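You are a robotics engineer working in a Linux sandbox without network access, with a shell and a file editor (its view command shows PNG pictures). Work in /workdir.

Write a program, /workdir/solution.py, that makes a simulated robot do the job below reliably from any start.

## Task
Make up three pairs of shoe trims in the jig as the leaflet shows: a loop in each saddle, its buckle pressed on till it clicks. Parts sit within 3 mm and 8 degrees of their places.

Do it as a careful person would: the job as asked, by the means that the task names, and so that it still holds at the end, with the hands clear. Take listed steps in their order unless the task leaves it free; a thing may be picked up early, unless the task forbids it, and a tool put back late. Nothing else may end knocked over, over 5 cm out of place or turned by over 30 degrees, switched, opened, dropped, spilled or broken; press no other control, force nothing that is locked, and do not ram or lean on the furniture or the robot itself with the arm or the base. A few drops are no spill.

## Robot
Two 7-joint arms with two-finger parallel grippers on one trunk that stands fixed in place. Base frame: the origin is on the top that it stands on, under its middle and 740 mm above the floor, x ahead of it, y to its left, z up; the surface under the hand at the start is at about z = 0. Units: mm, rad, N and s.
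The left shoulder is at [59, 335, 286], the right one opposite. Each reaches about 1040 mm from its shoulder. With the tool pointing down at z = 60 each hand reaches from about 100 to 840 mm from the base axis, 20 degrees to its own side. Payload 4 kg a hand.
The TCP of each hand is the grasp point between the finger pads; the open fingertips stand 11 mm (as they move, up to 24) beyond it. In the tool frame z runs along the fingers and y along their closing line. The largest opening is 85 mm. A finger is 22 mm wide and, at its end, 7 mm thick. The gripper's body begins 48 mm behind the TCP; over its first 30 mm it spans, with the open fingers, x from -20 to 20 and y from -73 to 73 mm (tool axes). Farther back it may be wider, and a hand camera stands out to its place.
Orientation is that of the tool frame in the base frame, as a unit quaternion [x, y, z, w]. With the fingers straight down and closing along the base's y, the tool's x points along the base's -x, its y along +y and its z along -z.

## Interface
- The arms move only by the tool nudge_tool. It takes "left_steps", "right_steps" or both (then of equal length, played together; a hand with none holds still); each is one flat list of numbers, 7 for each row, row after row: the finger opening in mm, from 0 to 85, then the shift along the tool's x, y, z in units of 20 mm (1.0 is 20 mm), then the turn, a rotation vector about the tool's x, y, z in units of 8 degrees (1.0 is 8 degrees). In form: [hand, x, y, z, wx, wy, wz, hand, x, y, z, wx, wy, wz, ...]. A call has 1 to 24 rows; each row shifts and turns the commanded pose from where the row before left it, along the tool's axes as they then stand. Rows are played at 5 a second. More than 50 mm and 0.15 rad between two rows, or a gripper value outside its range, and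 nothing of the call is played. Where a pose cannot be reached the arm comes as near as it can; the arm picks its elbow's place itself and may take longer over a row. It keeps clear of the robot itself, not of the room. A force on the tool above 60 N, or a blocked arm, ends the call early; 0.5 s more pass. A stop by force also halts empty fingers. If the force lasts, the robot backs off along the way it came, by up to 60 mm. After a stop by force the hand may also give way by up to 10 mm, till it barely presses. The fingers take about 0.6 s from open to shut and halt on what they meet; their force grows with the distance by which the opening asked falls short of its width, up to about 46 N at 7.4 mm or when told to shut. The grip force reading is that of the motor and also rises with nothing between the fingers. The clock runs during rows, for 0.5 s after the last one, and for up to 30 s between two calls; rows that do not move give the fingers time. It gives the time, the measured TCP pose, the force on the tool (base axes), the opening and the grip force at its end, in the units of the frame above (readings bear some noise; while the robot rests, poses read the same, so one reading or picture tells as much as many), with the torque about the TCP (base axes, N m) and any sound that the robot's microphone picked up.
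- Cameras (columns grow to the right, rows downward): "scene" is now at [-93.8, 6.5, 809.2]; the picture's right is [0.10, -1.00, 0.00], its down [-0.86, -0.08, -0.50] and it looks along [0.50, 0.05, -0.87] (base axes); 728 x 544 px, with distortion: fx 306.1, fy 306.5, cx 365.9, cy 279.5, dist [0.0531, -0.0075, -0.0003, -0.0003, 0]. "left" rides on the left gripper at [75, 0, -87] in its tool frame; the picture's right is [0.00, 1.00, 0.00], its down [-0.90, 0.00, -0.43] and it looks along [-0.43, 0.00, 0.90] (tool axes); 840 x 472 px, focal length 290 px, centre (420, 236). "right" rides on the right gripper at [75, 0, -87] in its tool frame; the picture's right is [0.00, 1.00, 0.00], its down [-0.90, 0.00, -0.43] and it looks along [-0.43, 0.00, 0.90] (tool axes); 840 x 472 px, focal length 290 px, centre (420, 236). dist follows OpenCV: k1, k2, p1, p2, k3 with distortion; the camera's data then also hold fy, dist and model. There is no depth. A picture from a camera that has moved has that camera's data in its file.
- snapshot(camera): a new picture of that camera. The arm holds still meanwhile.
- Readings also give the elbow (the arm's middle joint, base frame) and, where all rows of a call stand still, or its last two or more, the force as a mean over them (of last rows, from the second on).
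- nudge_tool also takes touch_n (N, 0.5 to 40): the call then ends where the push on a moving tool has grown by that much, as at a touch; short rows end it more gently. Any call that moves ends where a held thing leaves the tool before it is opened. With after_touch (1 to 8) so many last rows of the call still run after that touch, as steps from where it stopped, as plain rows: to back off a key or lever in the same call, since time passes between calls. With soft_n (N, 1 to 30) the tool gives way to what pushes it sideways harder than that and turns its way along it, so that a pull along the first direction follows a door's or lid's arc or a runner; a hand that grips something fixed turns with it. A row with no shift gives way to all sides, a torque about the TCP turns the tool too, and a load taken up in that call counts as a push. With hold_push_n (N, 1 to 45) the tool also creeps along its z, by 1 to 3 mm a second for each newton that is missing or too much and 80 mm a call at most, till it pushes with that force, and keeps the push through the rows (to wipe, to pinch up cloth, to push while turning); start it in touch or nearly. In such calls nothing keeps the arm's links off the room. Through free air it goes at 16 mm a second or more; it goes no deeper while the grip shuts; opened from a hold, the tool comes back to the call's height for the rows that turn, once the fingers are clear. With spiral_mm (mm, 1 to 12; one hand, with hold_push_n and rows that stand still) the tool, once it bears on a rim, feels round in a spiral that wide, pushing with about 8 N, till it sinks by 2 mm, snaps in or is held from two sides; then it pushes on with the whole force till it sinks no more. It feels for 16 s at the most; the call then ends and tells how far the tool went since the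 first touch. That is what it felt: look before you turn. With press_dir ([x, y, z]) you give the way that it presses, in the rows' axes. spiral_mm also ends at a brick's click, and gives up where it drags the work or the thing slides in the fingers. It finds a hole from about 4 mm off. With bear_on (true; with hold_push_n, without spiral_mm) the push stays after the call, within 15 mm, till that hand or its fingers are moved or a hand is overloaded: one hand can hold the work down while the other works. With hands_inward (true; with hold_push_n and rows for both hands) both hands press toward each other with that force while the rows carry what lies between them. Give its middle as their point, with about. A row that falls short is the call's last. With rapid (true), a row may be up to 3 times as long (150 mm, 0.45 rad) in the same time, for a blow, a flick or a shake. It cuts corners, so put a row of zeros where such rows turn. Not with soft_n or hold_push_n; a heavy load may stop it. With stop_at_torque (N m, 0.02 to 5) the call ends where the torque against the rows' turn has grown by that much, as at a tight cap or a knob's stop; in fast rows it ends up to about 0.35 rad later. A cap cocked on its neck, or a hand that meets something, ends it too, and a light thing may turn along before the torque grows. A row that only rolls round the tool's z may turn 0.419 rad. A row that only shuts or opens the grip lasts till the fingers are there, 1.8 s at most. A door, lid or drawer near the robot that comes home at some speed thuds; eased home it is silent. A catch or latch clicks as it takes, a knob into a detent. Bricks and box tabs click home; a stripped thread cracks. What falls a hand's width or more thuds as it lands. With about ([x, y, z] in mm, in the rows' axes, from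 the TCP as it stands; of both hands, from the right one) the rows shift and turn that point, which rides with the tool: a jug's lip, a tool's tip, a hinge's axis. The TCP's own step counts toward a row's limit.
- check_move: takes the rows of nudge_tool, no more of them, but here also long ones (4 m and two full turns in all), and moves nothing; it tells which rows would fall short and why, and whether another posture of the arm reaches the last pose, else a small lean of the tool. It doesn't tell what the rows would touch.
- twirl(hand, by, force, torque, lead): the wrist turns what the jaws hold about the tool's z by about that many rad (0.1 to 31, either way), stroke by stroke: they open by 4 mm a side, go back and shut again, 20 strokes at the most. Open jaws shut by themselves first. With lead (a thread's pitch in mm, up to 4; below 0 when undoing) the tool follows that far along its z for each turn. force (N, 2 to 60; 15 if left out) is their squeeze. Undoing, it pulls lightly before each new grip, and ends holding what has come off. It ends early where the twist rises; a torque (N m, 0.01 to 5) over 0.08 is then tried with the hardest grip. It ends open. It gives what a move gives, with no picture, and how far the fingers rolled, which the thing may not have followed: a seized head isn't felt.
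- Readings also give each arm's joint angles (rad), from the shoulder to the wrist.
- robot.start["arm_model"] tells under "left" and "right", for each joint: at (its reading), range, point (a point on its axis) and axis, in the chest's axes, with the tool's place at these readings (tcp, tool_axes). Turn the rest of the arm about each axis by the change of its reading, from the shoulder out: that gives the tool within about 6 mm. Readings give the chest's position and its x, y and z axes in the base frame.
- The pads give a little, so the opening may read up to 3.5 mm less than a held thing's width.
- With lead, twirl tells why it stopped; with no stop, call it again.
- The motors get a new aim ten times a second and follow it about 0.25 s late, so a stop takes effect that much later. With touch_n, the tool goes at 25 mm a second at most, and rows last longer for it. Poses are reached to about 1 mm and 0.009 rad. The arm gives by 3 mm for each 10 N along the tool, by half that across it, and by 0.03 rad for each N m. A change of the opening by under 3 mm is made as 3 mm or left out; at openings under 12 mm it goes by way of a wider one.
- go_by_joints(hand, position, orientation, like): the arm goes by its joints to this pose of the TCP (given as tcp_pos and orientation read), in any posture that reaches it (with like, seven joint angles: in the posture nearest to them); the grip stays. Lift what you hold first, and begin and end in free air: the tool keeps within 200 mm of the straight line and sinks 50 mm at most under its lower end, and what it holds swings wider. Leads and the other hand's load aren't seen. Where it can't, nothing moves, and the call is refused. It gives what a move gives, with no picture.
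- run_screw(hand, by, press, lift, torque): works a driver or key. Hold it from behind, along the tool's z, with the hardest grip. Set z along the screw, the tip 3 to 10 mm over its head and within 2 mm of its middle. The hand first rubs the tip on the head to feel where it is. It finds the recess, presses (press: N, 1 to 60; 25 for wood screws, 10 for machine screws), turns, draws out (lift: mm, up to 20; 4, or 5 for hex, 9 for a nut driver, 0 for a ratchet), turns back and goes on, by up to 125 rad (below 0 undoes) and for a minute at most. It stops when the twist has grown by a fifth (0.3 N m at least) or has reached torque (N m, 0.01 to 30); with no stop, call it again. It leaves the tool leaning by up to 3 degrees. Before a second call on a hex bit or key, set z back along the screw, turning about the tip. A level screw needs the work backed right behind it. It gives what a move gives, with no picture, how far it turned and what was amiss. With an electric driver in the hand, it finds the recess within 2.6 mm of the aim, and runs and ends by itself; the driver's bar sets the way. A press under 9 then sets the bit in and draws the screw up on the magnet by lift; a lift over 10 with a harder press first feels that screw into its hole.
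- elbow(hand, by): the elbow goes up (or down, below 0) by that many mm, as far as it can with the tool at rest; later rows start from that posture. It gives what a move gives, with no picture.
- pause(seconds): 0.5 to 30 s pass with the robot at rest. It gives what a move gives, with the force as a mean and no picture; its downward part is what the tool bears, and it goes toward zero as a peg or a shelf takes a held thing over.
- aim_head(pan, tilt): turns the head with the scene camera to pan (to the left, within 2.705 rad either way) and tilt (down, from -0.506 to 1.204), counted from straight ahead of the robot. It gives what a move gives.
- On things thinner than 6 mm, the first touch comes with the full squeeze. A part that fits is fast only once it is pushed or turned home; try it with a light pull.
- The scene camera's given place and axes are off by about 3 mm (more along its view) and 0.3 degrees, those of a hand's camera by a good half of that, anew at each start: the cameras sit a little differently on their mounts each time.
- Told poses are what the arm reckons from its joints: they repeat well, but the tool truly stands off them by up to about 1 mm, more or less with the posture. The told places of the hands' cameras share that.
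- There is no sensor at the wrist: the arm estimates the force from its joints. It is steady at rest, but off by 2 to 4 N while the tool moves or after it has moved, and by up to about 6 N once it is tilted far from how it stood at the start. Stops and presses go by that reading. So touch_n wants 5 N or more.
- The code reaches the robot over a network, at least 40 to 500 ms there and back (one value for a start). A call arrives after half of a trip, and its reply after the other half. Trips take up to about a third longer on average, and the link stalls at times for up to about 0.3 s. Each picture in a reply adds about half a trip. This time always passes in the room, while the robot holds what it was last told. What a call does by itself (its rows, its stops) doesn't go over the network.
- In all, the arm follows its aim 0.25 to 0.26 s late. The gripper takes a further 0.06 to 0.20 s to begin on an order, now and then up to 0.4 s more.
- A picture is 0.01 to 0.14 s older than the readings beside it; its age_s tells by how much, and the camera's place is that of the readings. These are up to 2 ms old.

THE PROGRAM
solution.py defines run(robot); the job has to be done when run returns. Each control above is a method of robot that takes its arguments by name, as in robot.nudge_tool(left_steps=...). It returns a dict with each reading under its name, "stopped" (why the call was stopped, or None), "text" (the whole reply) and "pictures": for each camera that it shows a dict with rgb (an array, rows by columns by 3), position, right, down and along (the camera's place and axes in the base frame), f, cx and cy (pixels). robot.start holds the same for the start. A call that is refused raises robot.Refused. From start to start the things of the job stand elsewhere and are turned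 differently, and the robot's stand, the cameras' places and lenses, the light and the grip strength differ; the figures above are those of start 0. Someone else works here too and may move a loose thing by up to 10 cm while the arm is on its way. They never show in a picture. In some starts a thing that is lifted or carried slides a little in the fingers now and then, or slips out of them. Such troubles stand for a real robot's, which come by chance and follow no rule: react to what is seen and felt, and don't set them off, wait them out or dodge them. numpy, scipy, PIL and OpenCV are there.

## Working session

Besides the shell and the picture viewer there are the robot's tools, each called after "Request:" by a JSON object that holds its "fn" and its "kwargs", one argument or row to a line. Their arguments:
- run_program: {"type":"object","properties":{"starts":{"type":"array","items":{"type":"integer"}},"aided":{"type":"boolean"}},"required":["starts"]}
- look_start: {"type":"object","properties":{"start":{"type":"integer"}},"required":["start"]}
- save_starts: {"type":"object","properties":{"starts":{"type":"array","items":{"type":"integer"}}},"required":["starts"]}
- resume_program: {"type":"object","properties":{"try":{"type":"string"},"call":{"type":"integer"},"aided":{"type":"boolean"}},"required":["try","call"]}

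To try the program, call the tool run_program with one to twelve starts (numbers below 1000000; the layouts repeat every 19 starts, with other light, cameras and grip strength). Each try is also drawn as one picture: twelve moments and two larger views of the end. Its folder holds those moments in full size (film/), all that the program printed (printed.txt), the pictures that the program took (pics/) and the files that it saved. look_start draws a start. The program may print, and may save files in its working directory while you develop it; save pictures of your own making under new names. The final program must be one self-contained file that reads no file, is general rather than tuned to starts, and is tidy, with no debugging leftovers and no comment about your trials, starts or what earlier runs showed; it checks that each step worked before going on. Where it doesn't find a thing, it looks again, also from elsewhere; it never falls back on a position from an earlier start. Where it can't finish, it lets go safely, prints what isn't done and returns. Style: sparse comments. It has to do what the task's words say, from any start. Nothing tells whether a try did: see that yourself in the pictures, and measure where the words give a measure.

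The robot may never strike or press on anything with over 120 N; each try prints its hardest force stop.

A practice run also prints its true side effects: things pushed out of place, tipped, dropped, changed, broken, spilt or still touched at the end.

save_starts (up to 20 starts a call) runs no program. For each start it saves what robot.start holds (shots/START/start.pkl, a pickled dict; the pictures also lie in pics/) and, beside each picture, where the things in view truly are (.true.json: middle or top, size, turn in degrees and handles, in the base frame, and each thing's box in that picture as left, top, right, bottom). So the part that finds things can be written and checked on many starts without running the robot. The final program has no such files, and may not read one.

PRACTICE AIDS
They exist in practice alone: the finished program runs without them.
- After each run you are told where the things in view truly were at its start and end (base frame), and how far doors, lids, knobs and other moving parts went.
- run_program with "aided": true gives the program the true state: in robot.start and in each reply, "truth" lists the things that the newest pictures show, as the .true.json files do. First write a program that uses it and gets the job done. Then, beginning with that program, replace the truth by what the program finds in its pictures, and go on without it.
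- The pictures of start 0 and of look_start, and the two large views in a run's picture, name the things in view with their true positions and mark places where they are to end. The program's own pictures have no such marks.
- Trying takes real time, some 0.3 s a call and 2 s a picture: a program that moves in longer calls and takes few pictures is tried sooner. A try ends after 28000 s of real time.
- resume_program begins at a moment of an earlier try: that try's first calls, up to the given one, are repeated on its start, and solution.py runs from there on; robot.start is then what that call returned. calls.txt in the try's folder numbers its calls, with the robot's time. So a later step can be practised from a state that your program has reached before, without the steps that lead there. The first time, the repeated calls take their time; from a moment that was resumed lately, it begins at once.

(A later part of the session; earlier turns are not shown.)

View /workdir/v/scenes0.png

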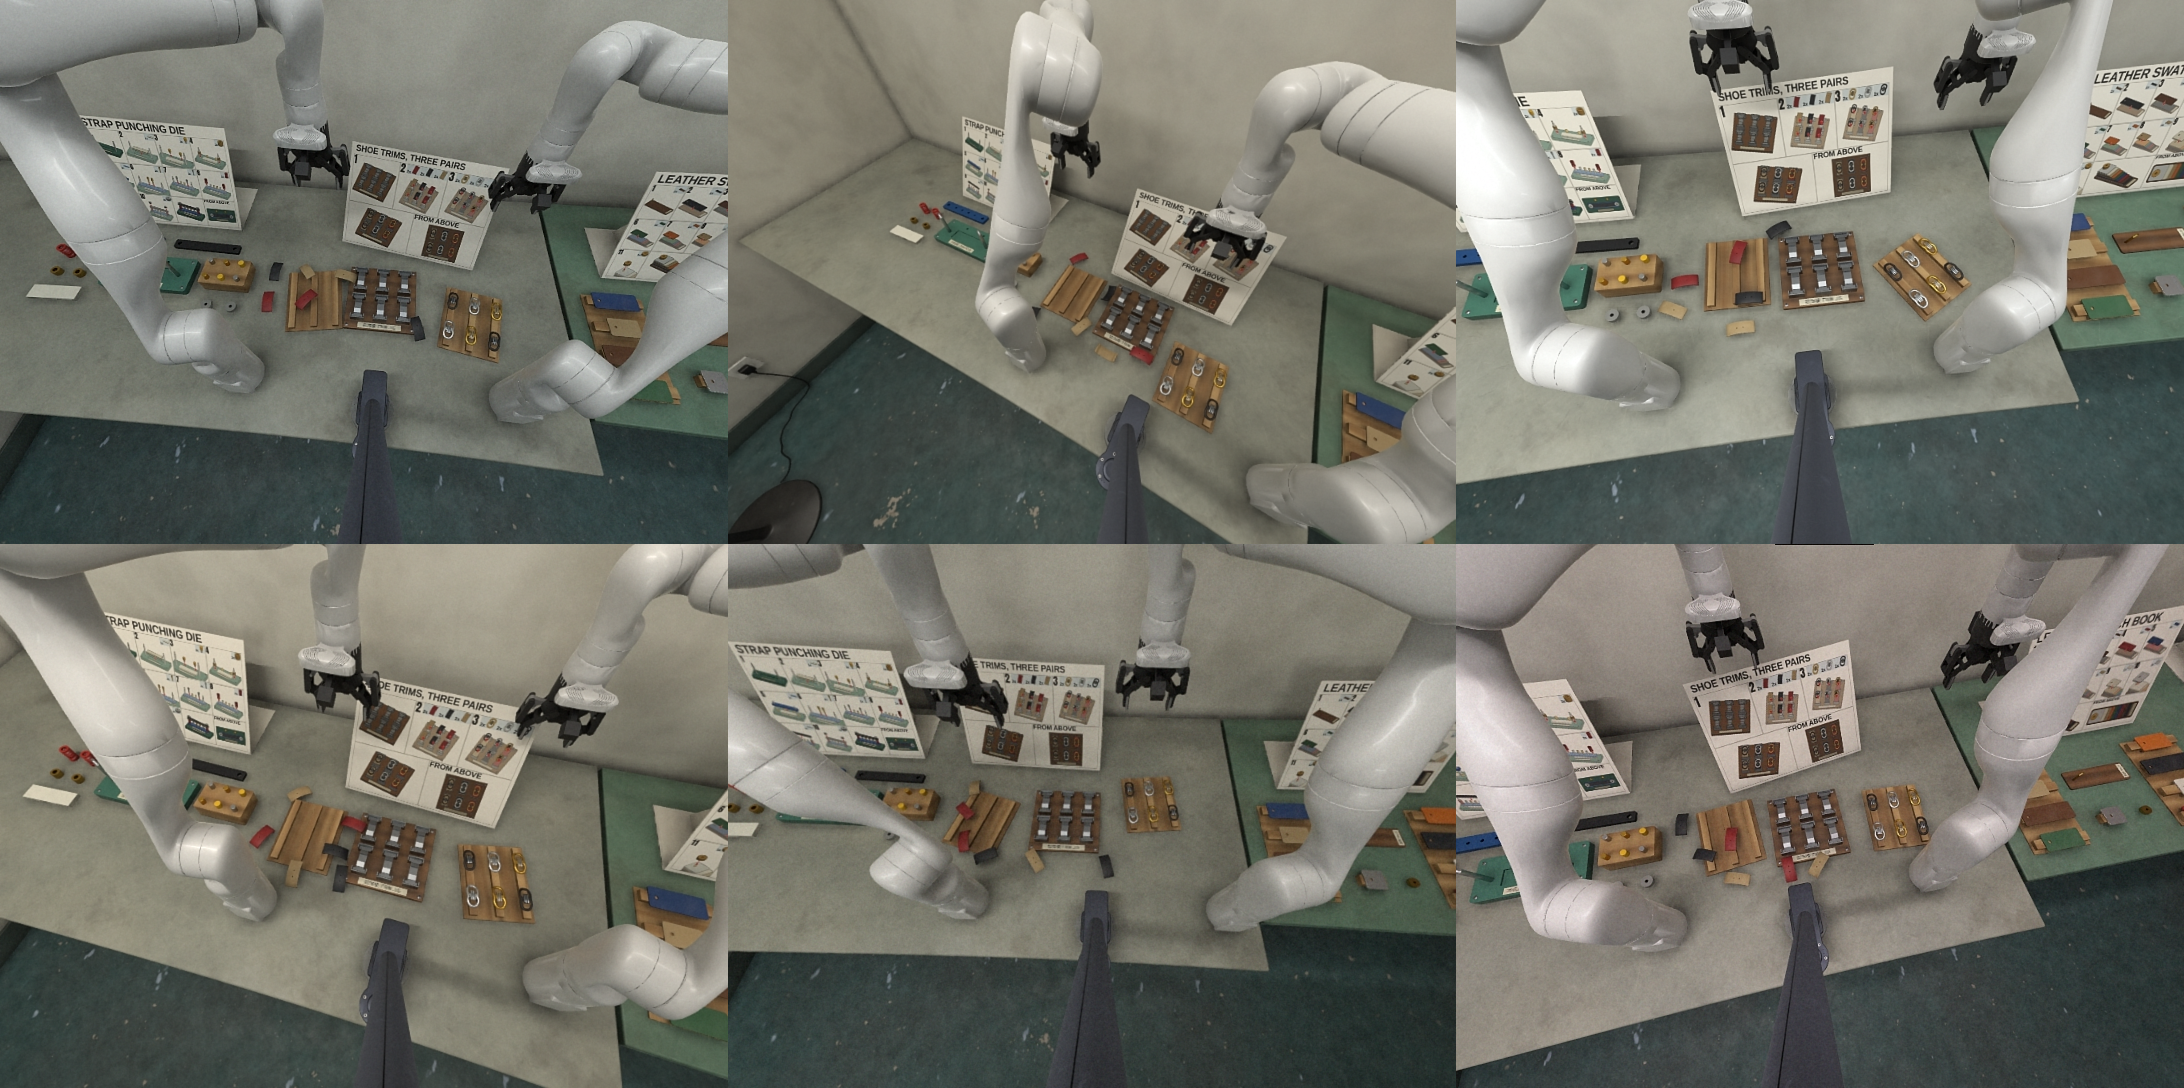

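```bash
cd /workdir; cat > /tmp/m2.py <<'E'
import pickle,json,numpy as np,cv2
from PIL import Image, ImageDraw
# top-down rectified views of the scene camera
def rect(p,x0=50,x1=560,y0=-480,y1=520,s=0.72,z=10):
    xs=np.arange(x1,x0,-1/s); ys=np.arange(y1,y0,-1/s)
    X,Y=np.meshgrid(xs,ys,indexing='ij')
    P=np.stack([X,Y,np.full_like(X,z)],-1)-p['position']
    a=P@p['right']/(P@p['along']); b=P@p['down']/(P@p['along'])
    r=a*a+b*b; d=p['dist']; k=1+d[0]*r+d[1]*r*r
    u=a*k*p['f']+p['cx']; v=b*k*p['fy']+p['cy']
    return cv2.remap(p['rgb'],u.astype('f4'),v.astype('f4'),cv2.INTER_CUBIC)
W=Image.new('RGB',(720*3,368*5))
for k,i in enumerate(range(6,19)):
    s=pickle.load(open(f'shots/{i}/start.pkl','rb'))
    im=Image.fromarray(rect(s['pictures']['scene'])); ImageDraw.Draw(im).text((5,5),str(i),fill=(255,255,0),font_size=24)
    W.paste(im,(k%3*720,k//3*368))
W.save(f'v/scenes.png')
E
python3 /tmp/m2.py; grep -E -- '---|loop' /tmp/all.txt | sed -n '48,200p' | sed 's/\[66.0, 29.0, 12.0\]//; s/\.0//g' | cut -c1-70
```

```text
--- 6 [448.1, 103.8, 315.3] [462.3, -285.4, 290.3] [-03, 1.148] [-0, 0
   slotted loop [308, 314, 15]  -95 17 [-1, 31] 
   slotted loop [391, 305, 6]  -141 0 [0, 12] 
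   slotted loop [425, -87, 12]  35 12 [-1, 25] 
   slotted loop [197, -16, 12]  -60 12 [-1, 25] 
   slotted loop [268, 147, 15]  -131 18 [-1, 31] 
   slotted loop [428, 39, 6]  -85 0 [0, 12] 
   loop rest [258, 224, 9] [160, 190, 18] -106 0 [0, 18] 
--- 7 [450.1, 92.1, 272.9] [510.3, -298.1, 295.8] [0.394, 0.986] [0, 0
   slotted loop [378, 176, 6]  -82 0 [0, 12] 
   slotted loop [191, 391, 6]  -145 0 [0, 12] 
   slotted loop [131, 243, 9]  127 13 [0, 18] 
   slotted loop [143, 13, 12]  -14 12 [-1, 25] 
   slotted loop [292, 291, 24]  -74 0 [18, 30] 
   slotted loop [130, 124, 12]  55 12 [-1, 25] 
   loop rest [255, 270, 9] [160, 190, 18] -90 0 [0, 18] 
--- 8 [453.9, 299.1, 287.4] [432.8, -156.1, 339] [0.33, 172] [-0.1, -0
   slotted loop [165, 306, 6]  104 0 [0, 12] 
   slotted loop [469, 400, 12]  97 30 [0, 25] 
   slotted loop [391, 260, 15]  59 17 [-1, 31] 
   slotted loop [413, 171, 12]  111 11 [-1, 25] 
   slotted loop [216, 450, 6]  -44 0 [0, 12] 
   slotted loop [484, 299, 9]  73 6 [0, 18] 
   loop rest [372, 347, 9] [160, 190, 18] -92 0 [0, 18] 
--- 9 [377.4, 262.8, 344.9] [449.9, -93.3, 288] [0.131, 1.201] [0, 0.2
   slotted loop [284, 382, 9]  -146 6 [0, 18] 
   slotted loop [131, 253, 6]  -79 0 [0, 12] 
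   slotted loop [264, 174, 6]  -167 0 [0, 12] 
   slotted loop [369, 119, 12]  118 12 [-1, 25] 
   slotted loop [375, 357, 15]  55 18 [-1, 31] 
   slotted loop [399, 262, 12]  8 13 [0, 24] 
   loop rest [311, 279, 9] [160, 190, 18] -87 0 [0, 18] 
--- 10 [421.6, 183.7, 259.2] [405.6, -217.4, 350.4] [065, 1.201] [-0.1
   slotted loop [301, 282, 24]  26 0 [18, 30] 
   slotted loop [426, 207, 6]  72 0 [0, 12] 
   slotted loop [167, 367, 6]  29 0 [0, 12] 
   slotted loop [173, 119, 6]  -98 0 [0, 12] 
   slotted loop [332, 366, 10]  -179 15 [0, 20] 
   slotted loop [323, -68, 15]  84 6 [6, 24] 
   loop rest [311, 278, 9] [160, 190, 18] -92 0 [0, 18] 
--- 11 [432.8, 155.4, 277.5] [458.9, -291.8, 279.3] [0.36, 1.201] [0.1
   slotted loop [166, 39, 6]  -140 0 [0, 12] 
   slotted loop [176, 125, 6]  -116 0 [0, 12] 
   slotted loop [289, 385, 6]  -19 0 [0, 12] 
   slotted loop [385, 149, 14]  7 8 [3, 25] 
   slotted loop [397, 384, 6]  158 0 [0, 12] 
   slotted loop [303, 298, 18]  -175 26 [6, 30] 
   loop rest [312, 263, 9] [160, 190, 18] -88 0 [0, 18] 
--- 12 [375.8, 19.8, 276.4] [440, -320, 279.6] [-0.237, 1.197] [-0, -0
   slotted loop [227, 302, 6]  114 0 [0, 12] 
   slotted loop [134, 148, 20]  17 7 [10, 30] 
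   slotted loop [217, 207, 16]  95 7 [6, 26] 
   slotted loop [420, -77, 12]  104 12 [-1, 25] 
   slotted loop [245, 76, 11]  3 21 [0, 22] 
   slotted loop [300, 213, 12]  -145 14 [0, 25] 
   loop rest [201, 158, 9] [160, 190, 18] -87 0 [0, 18] 
--- 13 [542.5, -20.5, 297.5] [67.4, -805.4, 270.2] [-0.812, 1.201] [0.
   slotted loop [413, -313, 13]  -107 12 [0, 26] 
   slotted loop [395, -124, 6]  108 0 [0, 12] 
   slotted loop [134, -398, 6]  7 0 [0, 12] 
   slotted loop [319, -190, 13]  -1 35 [0, 26] 
   slotted loop [144, -114, 6]  -124 0 [0, 12] 
   slotted loop [254, -120, 16]  83 6 [6, 25] 
--- 14 [404.6, 219.4, 345.4] [437.1, -143.2, 293.6] [047, 1.112] [0, -
   slotted loop [245, 174, 16]  89 8 [6, 27] 
   slotted loop [178, 243, 9]  142 7 [0, 18] 
   slotted loop [407, 351, 6]  -155 0 [0, 12] 
   slotted loop [235, 363, 6]  -130 0 [0, 12] 
   slotted loop [191, 15, 12]  -124 12 [-1, 25] 
   slotted loop [399, 114, 11]  -41 10 [0, 22] 
   loop rest [305, 220, 9] [160, 190, 18] -90 0 [0, 18] 
--- 15 [486, 244.4, 256.1] [437.3, -141.8, 250.3] [0.131, 198] [0.2, 0
   slotted loop [432, 225, 6]  -64 0 [0, 12] 
   slotted loop [360, 429, 9]  146 13 [0, 18] 
   slotted loop [185, 52, 12]  38 12 [-1, 25] 
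   slotted loop [165, 185, 6]  -17 0 [0, 12] 
   slotted loop [423, 308, 6]  96 0 [0, 12] 
   slotted loop [169, 342, 6]  -137 0 [0, 12] 
   loop rest [305, 320, 9] [160, 190, 18] -90 0 [0, 18] 
--- 16 [513.1, 367.8, 258.8] [372.9, -50.2, 293] [0.129, 189] [-0, 0.1
   slotted loop [355, 362, 6]  139 0 [0, 12] 
   slotted loop [143, 393, 6]  -14 0 [0, 12] 
   slotted loop [127, 251, 6]  70 0 [0, 12] 
   slotted loop [367, 232, 9]  86 12 [0, 18] 
   slotted loop [278, 333, 15]  103 6 [6, 25] 
   slotted loop [196, 268, 16]  114 7 [6, 26] 
--- 17 [457.4, 44.9, 270.8] [451.9, -302.2, 305.7] [0.168, 166] [-0.1,
   slotted loop [168, 172, 6]  79 0 [0, 12] 
   slotted loop [307, 240, 18]  -23 11 [5, 31] 
   slotted loop [365, 337, 9]  -116 12 [0, 18] 
   slotted loop [415, -14, 13]  89 34 [0, 26] 
   slotted loop [449, 289, 6]  1 0 [0, 12] 
   slotted loop [220, 290, 15]  68 5 [5, 24] 
   loop rest [305, 223, 9] [160, 190, 18] -90 0 [0, 18] 
--- 18 [380.1, 258.5, 353.4] [443, -123.9, 309.7] [0.347, 1.201] [0, 0
   slotted loop [341, 292, 24]  151 0 [18, 30] 
   slotted loop [167, 394, 6]  -42 0 [0, 12] 
   slotted loop [427, 322, 6]  98 0 [0, 12] 
   slotted loop [376, 212, 13]  -3 31 [0, 25] 
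   slotted loop [250, 477, 6]  -78 0 [0, 12] 
   slotted loop [347, -10, 12]  158 12 [-1, 25] 
   loop rest [305, 320, 9] [160, 190, 18] -90 0 [0, 18] 
```

View /workdir/v/scenes.png

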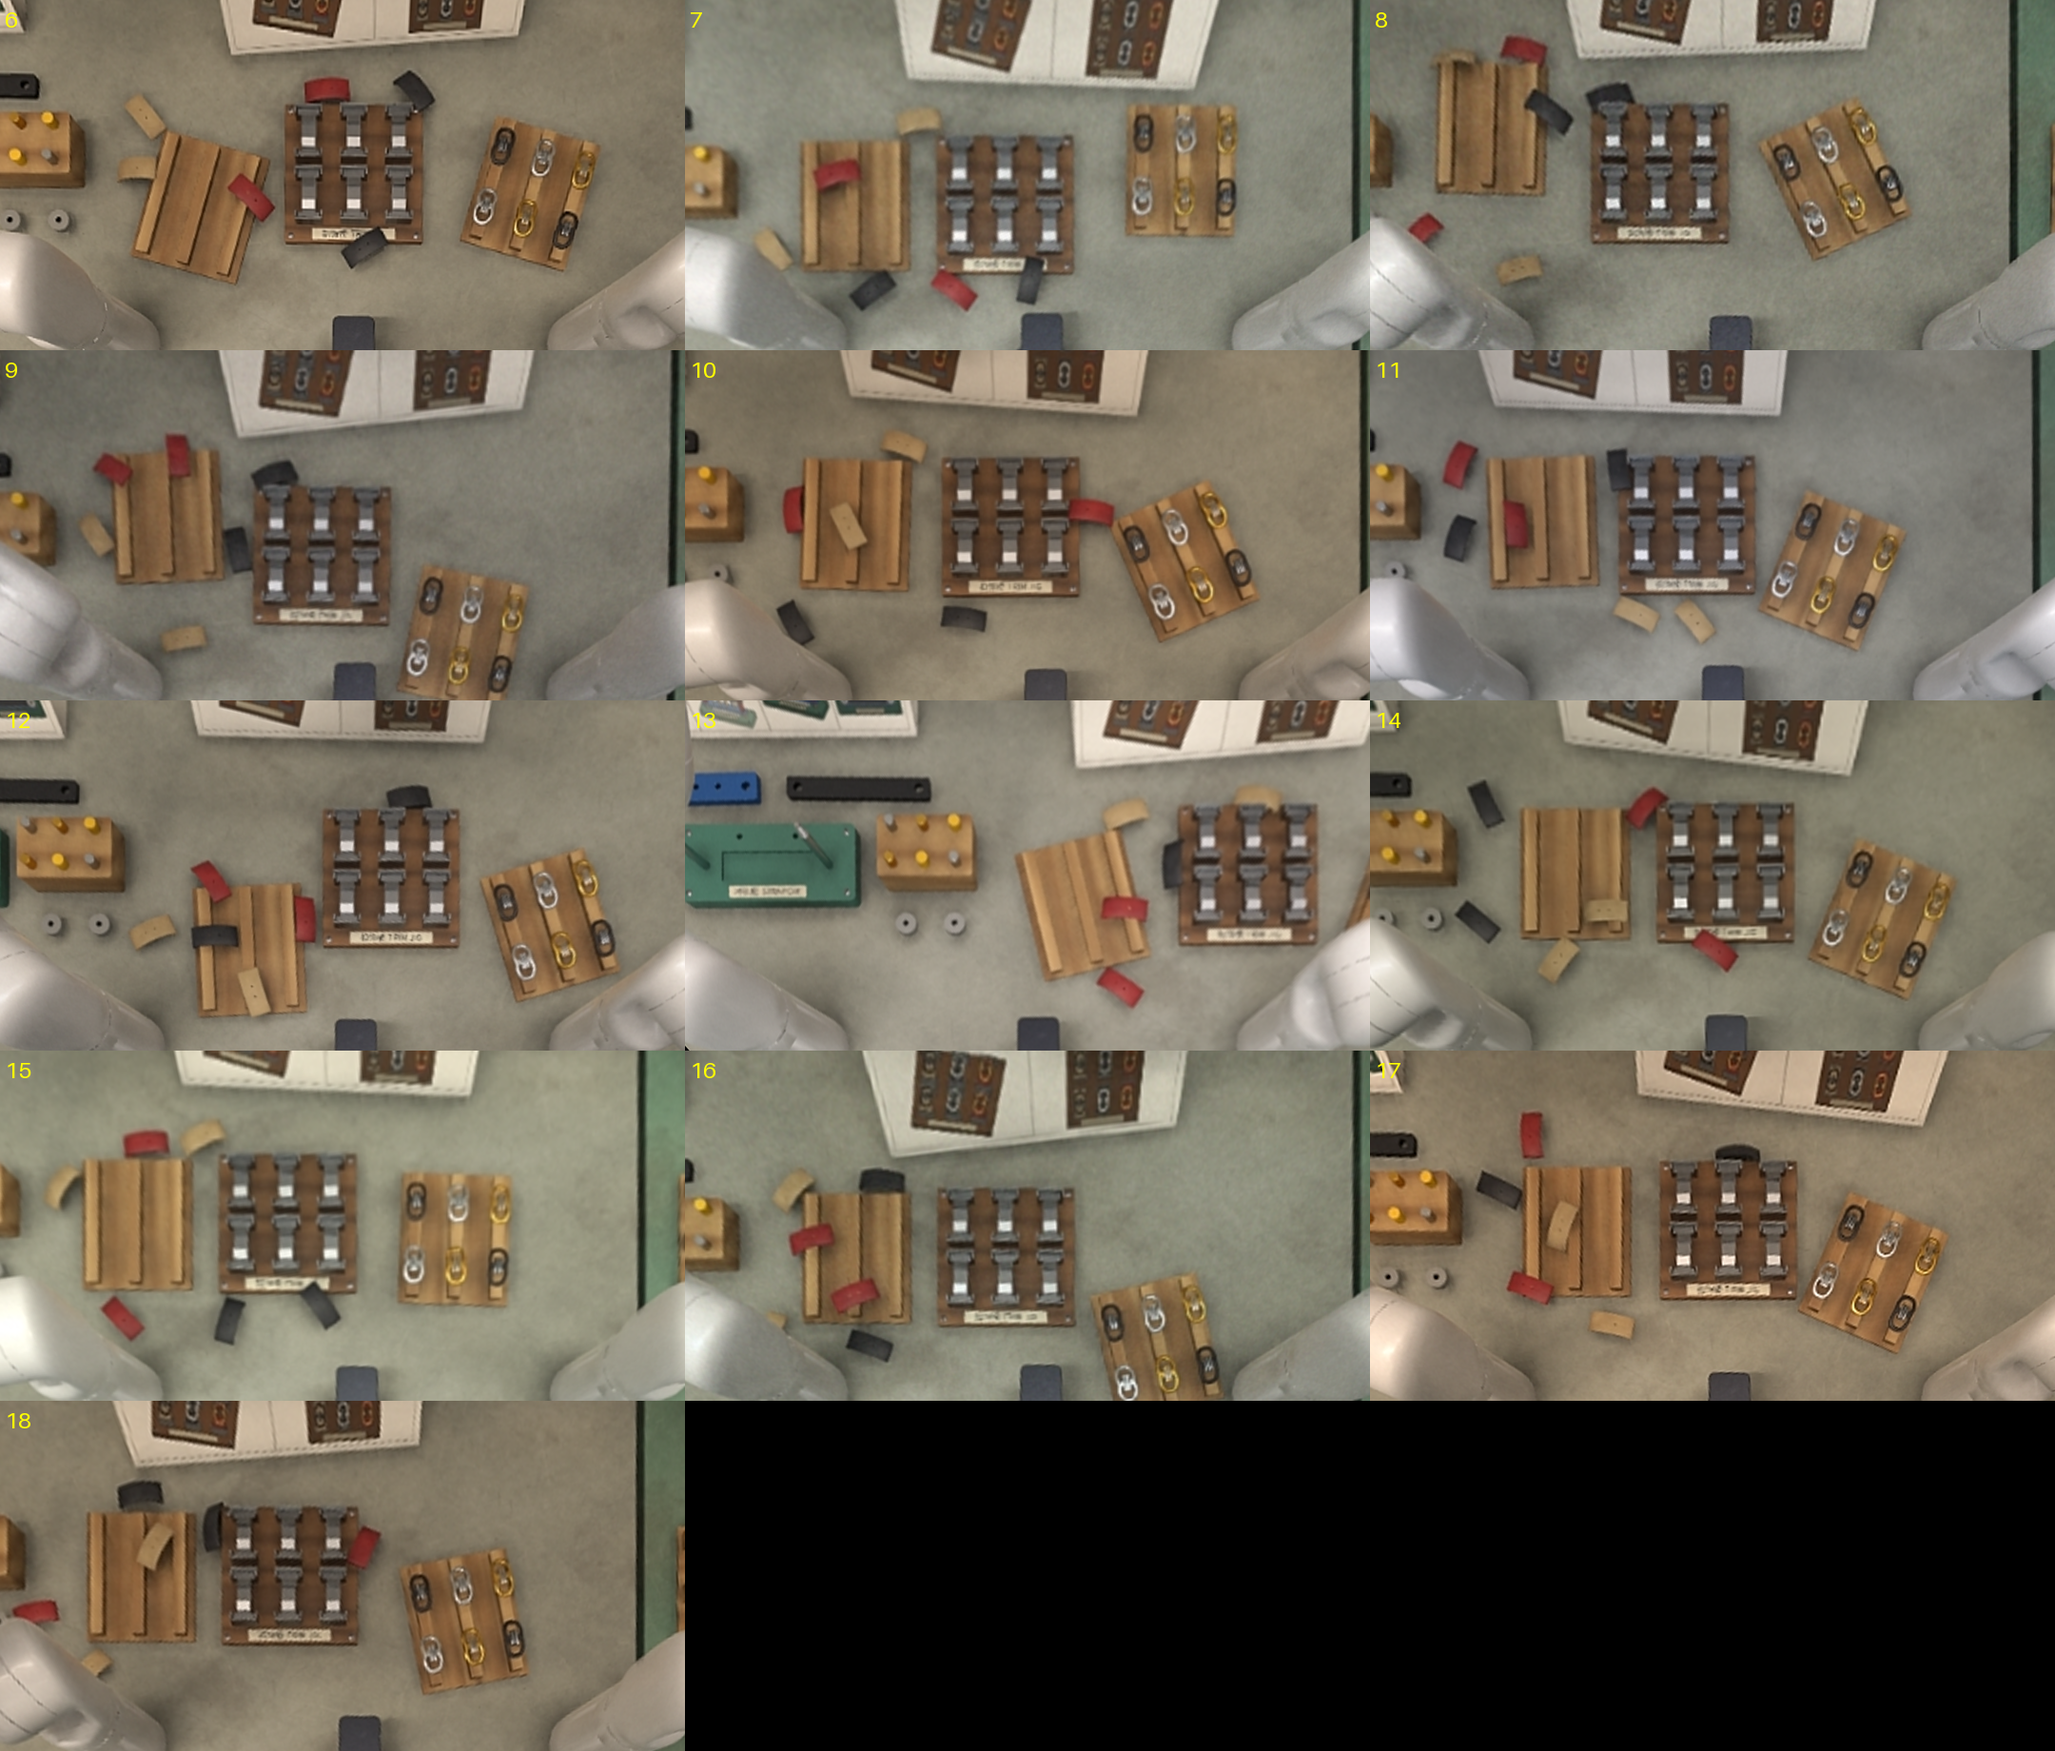

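```bash
cd /workdir; cat > base.py <<'E'
import numpy as np, cv2, pickle
from scipy.spatial.transform import Rotation as Rot
DOWN=np.diag([-1.,1,-1])
def Rz(a): return Rot.from_euler('z',a,degrees=True).as_matrix()
def Ry(a): return Rot.from_euler('y',a,degrees=True).as_matrix()
def Rx(a): return Rot.from_euler('x',a,degrees=True).as_matrix()
class B:
    def __init__(s,robot):
        s.r=robot; s.last=robot.start; s.grip={h:min(85,s.last[h+'_grip_width']) for h in('left','right')}; s.n=0
    def pose(s,h):
        return np.array(s.last[h+'_tcp_pos'],float),Rot.from_quat(s.last[h+'_orientation']).as_matrix()
    def rows(s,h,p,R,g,step=40,rs=0.13):
        p0,R0=s.pose(h)
        w=Rot.from_matrix(R0.T@R).as_rotvec()
        n=int(max(1,np.ceil(np.linalg.norm(p-p0)/step),np.ceil(np.linalg.norm(w)/rs)))
        out=[];Rc=R0
        for i in range(n):
            out.append([g,*(Rc.T@(p-p0)/n/20),*(np.degrees(w/n)/8)])
            Rc=Rc@Rot.from_rotvec(w/n).as_matrix()
        return out
    def go(s,h,p,R=None,g=None,step=40,**kw):
        p=np.array(p,float)
        if R is None: R=s.pose(h)[1]
        if g is not None: s.grip[h]=g
        rows=s.rows(h,p,R,s.grip[h],step)
        for i in range(0,len(rows),24):
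            s.last=s.r.nudge_tool(**{h+'_steps':[float(x) for r in rows[i:i+24] for x in r]},**kw)
            if s.last['stopped']: break
        q,Q=s.pose(h)
        print(h,'to',p.round(1),'err',(q-p).round(1),np.degrees(Rot.from_matrix(Q@R.T).as_rotvec()).round(2),'F',s.last[h+'_ft_force'],'w',s.last[h+'_grip_width'],s.last['stopped'],'t',s.last['time'],list(s.last.get('pictures',{})))
        return s.last
    def snap(s,c,name):
        r=s.r.snapshot(camera=c)
        pickle.dump(r,open(name+'.pkl','wb'))
        return r
E
cat > ex1.py <<'E'
def run(robot):
    b=B(robot)
    print([m for m in dir(robot) if not m.startswith('_')])
    b.go('right',[350,-380,280],DOWN)
    print(b.last['text'])
    b.go('left',[330,0,300],Rz(-10)@Ry(-35)@DOWN); b.snap('left','leaf1')
    b.go('left',[400,-50,290],Rz(-10)@Ry(-45)@DOWN); b.snap('left','leaf2')
    b.go('left',[330,0,200],DOWN); b.snap('left','jig0')
    b.go('left',[340,0,110],DOWN); b.snap('left','jig1')
    b.go('left',[370,0,70],DOWN); b.snap('left','jig2')
    b.go('left',[330,20,80],Rz(-90)@DOWN); b.snap('left','jig3')
    b.go('left',[330,200,150],DOWN)
    b.go('left',[390,330,50],DOWN); b.snap('left','loop1')
    b.go('left',[300,214,70],DOWN); b.snap('left','loop2')
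    b.go('left',[300,250,250],DOWN)
    b.go('right',[290,-255,130],DOWN); b.snap('right','b0')
    b.go('right',[320,-263,50],Rz(-10)@DOWN); b.snap('right','b1')
    b.go('right',[302,-263,50],Rz(80)@DOWN); b.snap('right','b2')
    print(b.last['text'])
E
cat base.py ex1.py > solution.py
```

```text
(no output)
```

Request:
{"fn": "run_program", "kwargs": {
  "starts": [0],
  "aided": true
}}

```text
start 0: the program ran to its end; ended at 29 s after 25 calls; force stops 0; side effects: none; picture: runs/002_start0/film.png
truly, at the start (base frame, mm): slotted loop middle [364.0, 112.0, 21.0], turned -100.0 degrees; slotted loop middle [374.0, 234.0, 15.0], turned -141.0 degrees; slotted loop middle [222.0, -106.0, 12.0], turned 19.0 degrees; slotted loop middle [368.0, 330.0, 6.0], turned 0.0 degrees; slotted loop middle [274.0, 214.0, 24.0], turned 145.0 degrees; slotted loop middle [265.0, 328.0, 6.0], turned -172.0 degrees; pronged buckle middle [203.0, -307.0, 23.0], turned -12.0 degrees; pronged buckle middle [313.0, -204.0, 23.0], turned -11.0 degrees; pronged buckle middle [224.0, -189.0, 23.0], turned -10.0 degrees; pronged buckle middle [302.0, -263.0, 23.0], turned -9.0 degrees; pronged buckle middle [214.0, -248.0, 23.0], turned -8.0 degrees; pronged buckle middle [292.0, -322.0, 23.0], turned -7.0 degrees; leaflet middle [562.0, -81.0, 133.0], turned -100.0 degrees; buckle rest middle [258.0, -255.0, 9.0], turned -100.0 degrees; loop rest middle [285.0, 194.0, 9.0], turned -81.0 degrees; gauge peg middle [355.0, 416.0, 45.0], turned -90.0 degrees
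truly, at the end (base frame, mm): slotted loop middle [364.0, 112.0, 21.0], turned -100.0 degrees; slotted loop middle [374.0, 234.0, 15.0], turned -141.0 degrees; slotted loop middle [222.0, -106.0, 12.0], turned 19.0 degrees; slotted loop middle [368.0, 330.0, 6.0], turned 0.0 degrees; slotted loop middle [274.0, 214.0, 24.0], turned 145.0 degrees; slotted loop middle [265.0, 328.0, 6.0], turned -172.0 degrees; pronged buckle middle [203.0, -307.0, 23.0], turned -12.0 degrees; pronged buckle middle [313.0, -204.0, 23.0], turned -11.0 degrees; pronged buckle middle [224.0, -189.0, 23.0], turned -10.0 degrees; pronged buckle middle [302.0, -263.0, 23.0], turned -9.0 degrees; pronged buckle middle [214.0, -248.0, 23.0], turned -8.0 degrees; pronged buckle middle [292.0, -322.0, 23.0], turned -7.0 degrees; buckle rest middle [258.0, -255.0, 9.0], turned -100.0 degrees; loop rest middle [285.0, 194.0, 9.0], turned -81.0 degrees; gauge peg middle [355.0, 416.0, 45.0], turned -90.0 degrees; wide hole punch middle [305.0, 416.0, 34.0], turned -90.0 degrees
ght_joint angles: [-1.302, 0.7, -1.868, 1.918, 0.663, 1.487, 2.424]
right_elbow: [116.9, -590.0, 612.2]
right joints allow a turn about the tool's z of: [6.283, -1.222]
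chest position: [-0.1, 0.2, 285.9]
chest axes: [[1.0, 0.0, 0.0], [0.0, 1.0, 0.0], [0.0, 0.0, 1.0]]
head pan, tilt: [0.098, 1.049]
left to [330.   0. 300.] err [-0.1 -0.1 -0.4] [-0.23  0.08  0.06] F [2.2, 1.2, 0.8] w 85.3 None t 4.1 []
left to [400. -50. 290.] err [-0.2  0.1  0.2] [ 0.21  0.03 -0.09] F [-0.8, 2.1, 3.5] w 85.3 None t 5.5 []
left to [330.   0. 200.] err [0.  0.3 0.4] [ 0.   -0.23 -0.11] F [1.3, -0.3, -0.4] w 85.3 None t 7.6 []
left to [340.   0. 110.] err [-0.6 -0.  -1. ] [-0.11  0.    0.  ] F [0.5, -0.3, -0.9] w 85.3 None t 9.0 []
left to [370.   0.  70.] err [0.7 0.  1. ] [-0.11  0.23  0.11] F [1.3, -2.5, -0.8] w 85.3 None t 10.2 []
left to [330.  20.  80.] err [ 0.2  0.  -0.4] [ 0.   -0.32  0.16] F [0.5, -0.3, 0.8] w 85.3 None t 13.5 []
left to [330. 200. 150.] err [ 0.4 -0.6  0.4] [ 0.   -0.11 -0.11] F [-0.6, 0.5, -2.2] w 85.3 None t 16.9 []
left to [390. 330.  50.] err [-1.2  0.7  0. ] [ 0.    0.34 -0.34] F [0.6, -0.8, -0.9] w 85.3 None t 18.6 []
left to [300. 214.  70.] err [ 0.7 -0.9  0.5] [ 0.46 -0.11  0.34] F [0.0, 0.5, 0.2] w 85.3 None t 20.3 []
left to [300. 250. 250.] err [ 0.5  0.9 -0.6] [-0.34  0.   -0.23] F [0.8, -0.1, 0.5] w 85.3 None t 22.3 []
right to [ 290. -255.  130.] err [-1.5 -0.5 -0.1] [-0.46  0.11  0.11] F [-0.1, -2.5, -0.5] w 85.3 None t 24.1 []
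right to [ 320. -263.   50.] err [ 0.9  0.6 -0.9] [ 0.31 -0.37  0.36] F [1.6, 0.1, 1.1] w 85.3 None t 25.7 []
right to [ 302. -263.   50.] err [0.3 0.  1. ] [0.19 0.31 0.02] F [0.9, -1.0, -0.2] w 85.3 None t 29.1 []
time: 29.1
left_tcp_pos: [300.3, 251.1, 249.3]
left_orientation: [0.001, 1.0, -0.003, -0.001]
left_ft_force: [0.9, -0.3, 0.5]
left_torque: [0.04, 0.05, -0.12]
left_grip_width: 85.3
left_grasp_force: 0.0
left_joint angles: [-0.963, -0.098, -1.147, 2.091, -0.106, 1.093, 3.011]
left_elbow: [26.0, 296.9, 704.3]
right_tcp_pos: [302.3, -263.0, 51.0]
right_orientation: [-0.643, 0.766, 0.003, -0.001]
right_ft_force: [0.9, -1.0, -0.2]
right_torque: [0.1, 0.17, 0.0]
right_grip_width: 85.3
right_grasp_force: 0.0
right_joint angles: [-0.565, 0.918, -1.288, 2.44, 1.281, 0.915, 2.864]
right_elbow: [334.1, -515.9, 546.1]
right joints allow a turn about the tool's z of: [6.283, -0.349]
chest position: [-0.1, 0.2, 285.9]
chest axes: [[1.0, 0.0, 0.0], [0.0, 1.0, 0.0], [0.0, 0.0, 1.0]]
head pan, tilt: [0.098, 1.049]
```

```bash
cd /workdir; ls -R runs/002_start0 | head -70; head -5 runs/002_start0/printed.txt; cat runs/002_start0/calls.txt | cut -c1-200 | head; python3 - <<'E'
import pickle,glob
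from PIL import Image
for f in glob.glob('runs/002_start0/**/*.pkl',recursive=True):
    r=pickle.load(open(f,'rb')); n=f.split('/')[-1][:-4]
    for c,p in r['pictures'].items():
        Image.fromarray(p['rgb']).resize((1680,944),Image.BICUBIC).save(f'v/{n}.png')
print(r.keys()); print(r['truth'])
E
```

```text
runs/002_start0:
b0.pkl
b1.pkl
b2.pkl
calls.txt
film
film.png
jig0.pkl
jig1.pkl
jig2.pkl
jig3.pkl
leaf1.pkl
leaf2.pkl
loop1.pkl
loop2.pkl
pics
printed.txt
solution.py

runs/002_start0/film:
00_0s.png
01_5s.png
02_5s.png
03_14s.png
04_14s.png
05_19s.png
06_19s.png
07_24s.png
08_24s.png
09_29s.png
10_29s.png
11_29s.png

runs/002_start0/pics:
000_left.json
000_left.png
000_right.json
000_right.png
000_scene.json
000_scene.png
003_left.json
003_left.png
006_left.json
006_left.png
008_left.json
008_left.png
010_left.json
010_left.png
012_left.json
012_left.png
015_left.json
015_left.png
019_left.json
019_left.png
021_left.json
021_left.png
025_right.json
025_right.png
027_right.json
027_right.png
029_right.json
029_right.png
['Refused', 'start']
right to [ 350. -380.  280.] err [ 1.  -0.3  0. ] [ 0.23  0.11 -0.23] F [1.6, -1.0, -0.5] w 85.3 None t 2.2 []
time: 2.2
left_tcp_pos: [428.4, 166.4, 317.9]
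left_orientation: [0.0, 1.0, 0.0, 0.0]
1 2.2 s nudge_tool
2 4.1 s nudge_tool
3 4.2 s snapshot
4 5.5 s nudge_tool
5 5.6 s snapshot
6 7.6 s nudge_tool
7 7.7 s snapshot
8 9.0 s nudge_tool
9 9.1 s snapshot
10 10.2 s nudge_tool
dict_keys(['stopped', 'text', 'taken', 'truth', 'pictures'])
[{'name': 'slotted loop', 'centre': [364.0, 112.0, 21.0], 'size': [66.0, 29.0, 12.0], 'yaw': -100.0, 'tilt': 6, 'foot_top_z': [12.0, 30.0]}, {'name': 'slotted loop', 'centre': [374.0, 234.0, 15.0], 'size': [66.0, 29.0, 12.0], 'yaw': -141.0, 'tilt': 17, 'foot_top_z': [-1.0, 31.0]}, {'name': 'slotted loop', 'centre': [222.0, -106.0, 12.0], 'size': [66.0, 29.0, 12.0], 'yaw': 19.0, 'tilt': 11, 'foot_top_z': [-1.0, 25.0]}, {'name': 'slotted loop', 'centre': [368.0, 330.0, 6.0], 'size': [66.0, 29.0, 12.0], 'yaw': 0.0, 'tilt': 0, 'foot_top_z': [0.0, 12.0]}, {'name': 'slotted loop', 'centre': [274.0, 214.0, 24.0], 'size': [66.0, 29.0, 12.0], 'yaw': 145.0, 'tilt': 0, 'foot_top_z': [18.0, 30.0]}, {'name': 'slotted loop', 'centre': [265.0, 328.0, 6.0], 'size': [66.0, 29.0, 12.0], 'yaw': -172.0, 'tilt': 0, 'foot_top_z': [0.0, 12.0]}, {'name': 'pronged buckle', 'centre': [203.0, -307.0, 23.0], 'size': [56.0, 29.0, 9.0], 'yaw': -12.0, 'tilt': 0, 'foot_top_z': [18.0, 27.0]}, {'name': 'pronged buckle', 'centre': [313.0, -204.0, 23.0], 'size': [56.0, 29.0, 9.0], 'yaw': -11.0, 'tilt': 0, 'foot_top_z': [18.0, 27.0]}, {'name': 'pronged buckle', 'centre': [224.0, -189.0, 23.0], 'size': [56.0, 29.0, 9.0], 'yaw': -10.0, 'tilt': 0, 'foot_top_z': [18.0, 27.0]}, {'name': 'pronged buckle', 'centre': [302.0, -263.0, 23.0], 'size': [56.0, 29.0, 9.0], 'yaw': -9.0, 'tilt': 0, 'foot_top_z': [18.0, 27.0]}, {'name': 'pronged buckle', 'centre': [214.0, -248.0, 23.0], 'size': [56.0, 29.0, 9.0], 'yaw': -8.0, 'tilt': 0, 'foot_top_z':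 [18.0, 27.0]}, {'name': 'pronged buckle', 'centre': [292.0, -322.0, 23.0], 'size': [56.0, 29.0, 9.0], 'yaw': -7.0, 'tilt': 0, 'foot_top_z': [18.0, 27.0]}, {'name': 'buckle rest', 'centre': [258.0, -255.0, 9.0], 'size': [160.0, 190.0, 18.0], 'yaw': -100.0, 'tilt': 0, 'foot_top_z': [0.0, 18.0]}, {'name': 'loop rest', 'centre': [285.0, 194.0, 9.0], 'size': [160.0, 190.0, 18.0], 'yaw': -81.0, 'tilt': 0, 'foot_top_z': [0.0, 18.0]}, {'name': 'gauge peg', 'centre': [355.0, 416.0, 45.0], 'size': [16.0, 16.0, 30.0], 'yaw': -90.0, 'tilt': 0, 'foot_top_z': [30.0, 60.0]}, {'name': 'wide hole punch', 'centre': [305.0, 416.0, 34.0], 'size': [14.0, 14.0, 57.0], 'yaw': -90.0, 'tilt': 0, 'foot_top_z': [5.0, 62.0]}]
```

```bash
cd /workdir; python3 - <<'E'
import pickle,glob,cv2,numpy as np
from PIL import Image
r=pickle.load(open('runs/002_start0/leaf2.pkl','rb'))
print({k:v for k,v in r['pictures']['left'].items() if k!='rgb'}, r['taken'], r['text'])
for n in ['leaf1','leaf2']:
    r=pickle.load(open(f'runs/002_start0/{n}.pkl','rb'))
    Image.fromarray(r['pictures']['left']['rgb']).rotate(180).resize((1680,944),Image.BICUBIC).save(f'v/{n}.png')
E
```

```text
{'position': array([287.4, -29.3, 299.4]), 'right': array([0.1767, 0.9843, 0.003 ]), 'down': array([ 0.3276, -0.0616,  0.9428]), 'along': array([ 0.9281, -0.1655, -0.3333]), 'f': 289.6, 'cx': 420.0, 'cy': 236.0, 'age_s': 0.089}  taken
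```

View /workdir/v/leaf2.png

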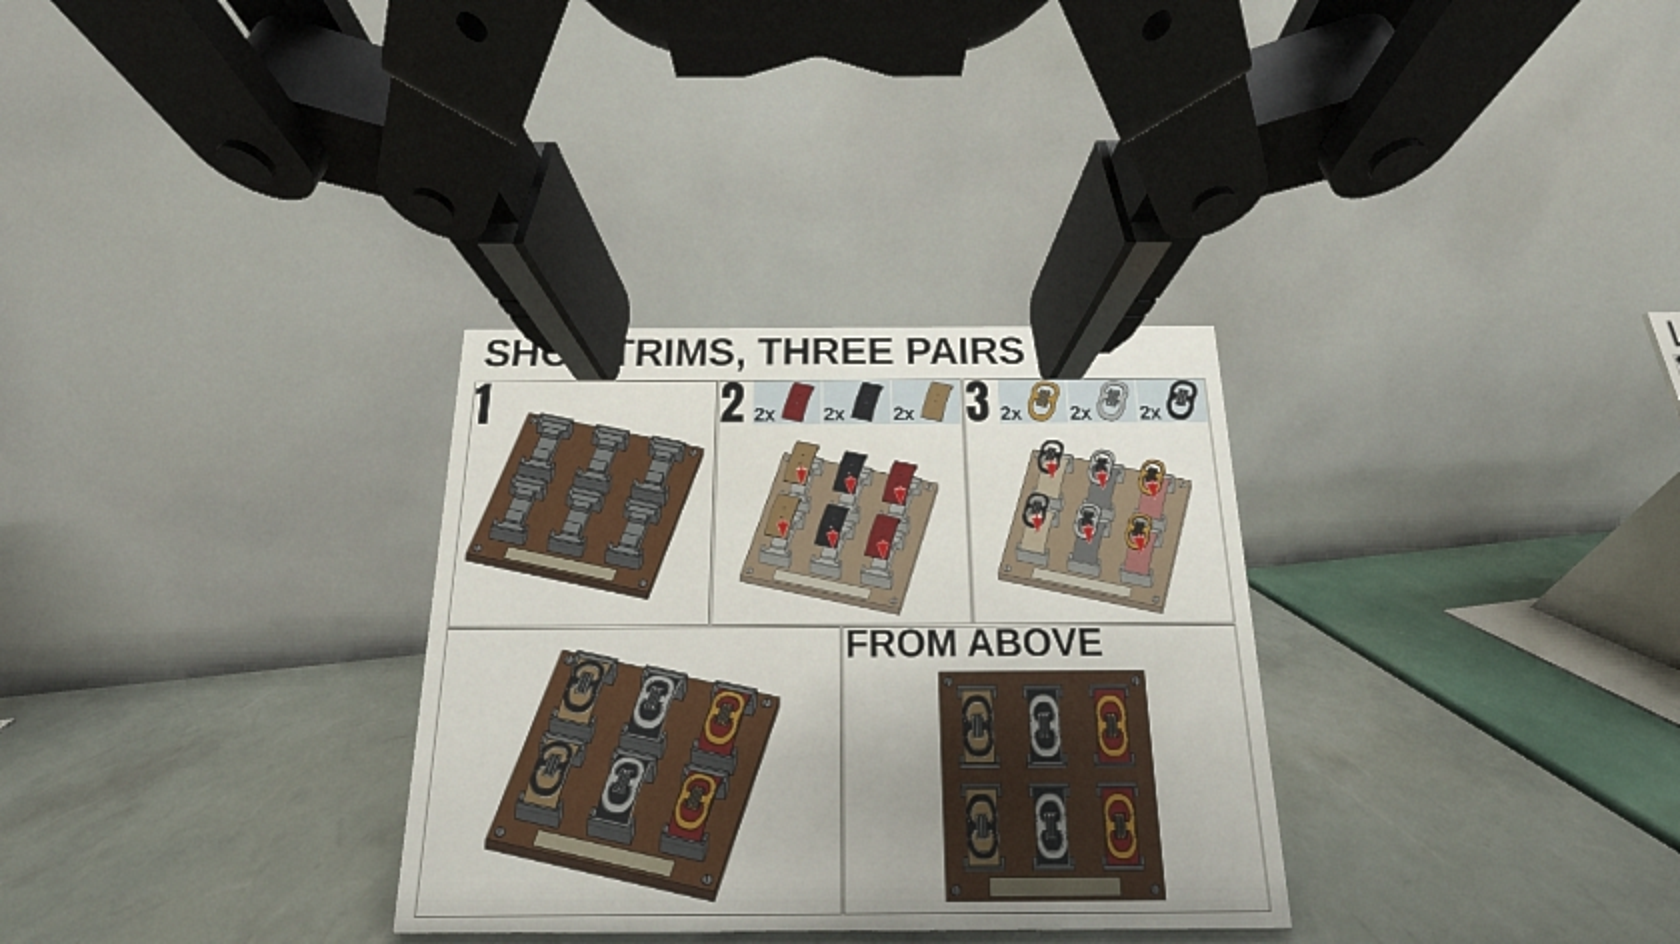

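View /workdir/v/jig2.png

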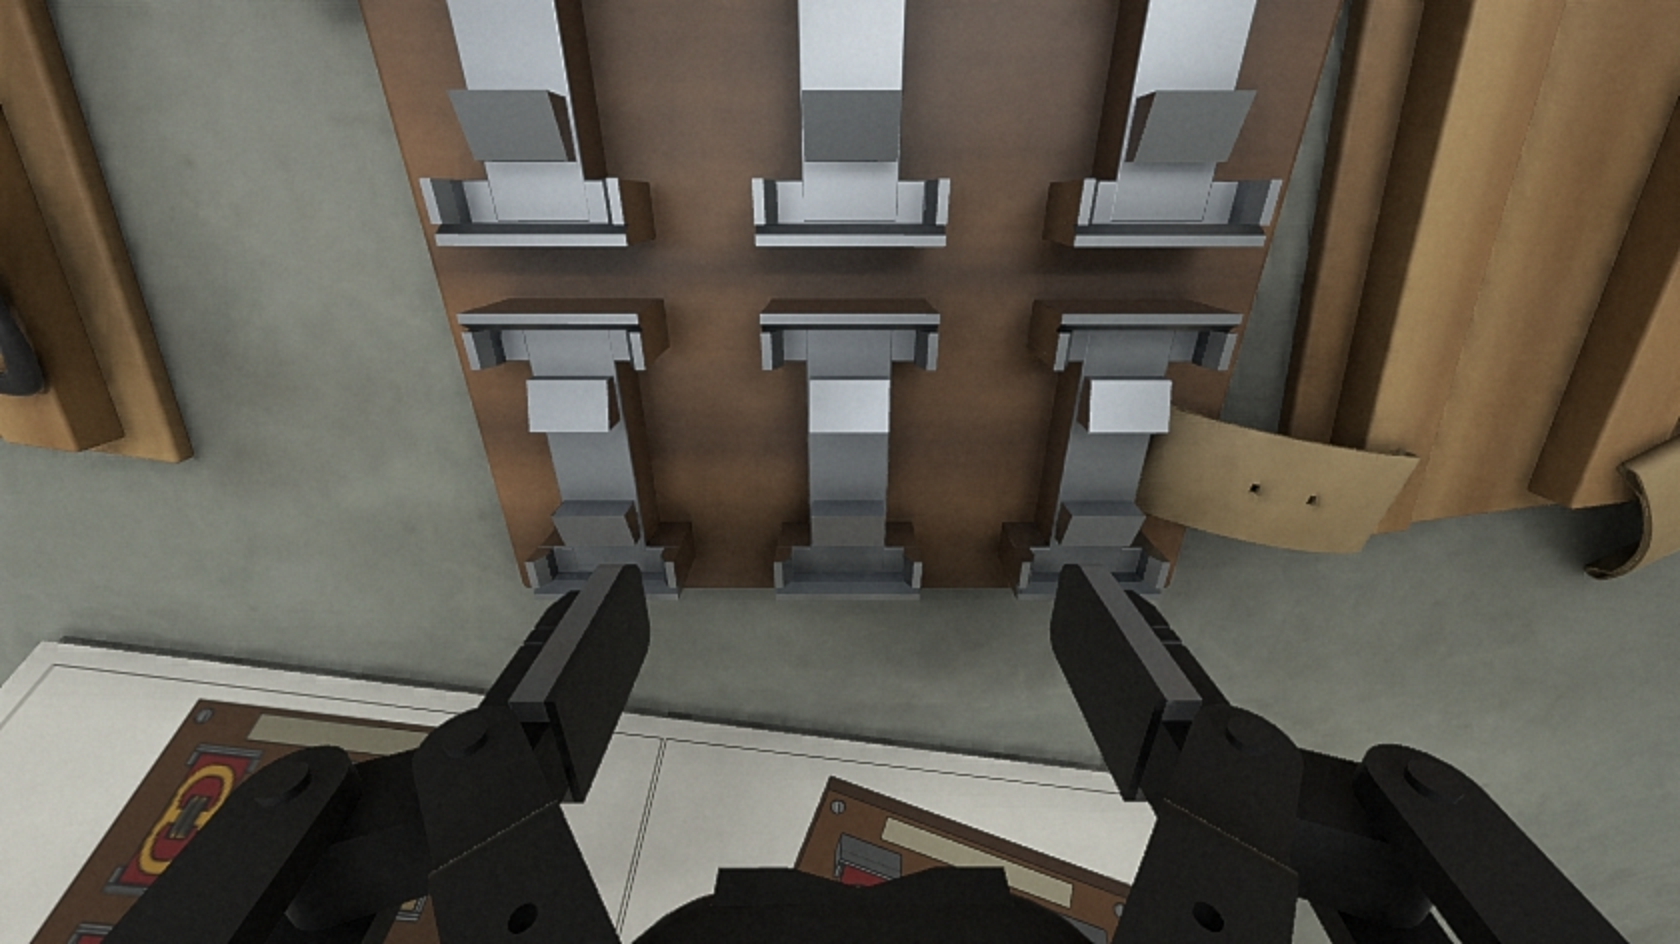

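```bash
cd /workdir; python3 - <<'E'
import pickle,glob,cv2,numpy as np
from PIL import Image
def L(n): 
    r=pickle.load(open(f'runs/002_start0/{n}.pkl','rb')); return Image.fromarray(list(r['pictures'].values())[0]['rgb'])
W=Image.new('RGB',(1680,1400))
W.paste(L('jig3').crop((200,0,620,330)).resize((840,660),Image.BICUBIC),(0,0))
W.paste(L('loop1').crop((280,0,560,220)).resize((840,660),Image.BICUBIC),(840,0))
W.paste(L('b1').crop((280,40,560,286)).resize((840,738),Image.BICUBIC),(0,660))
W.paste(L('b2').crop((315,90,525,275)).resize((840,740),Image.BICUBIC),(840,660))
W.save('v/a.png')
E
```

```text
(no output)
```

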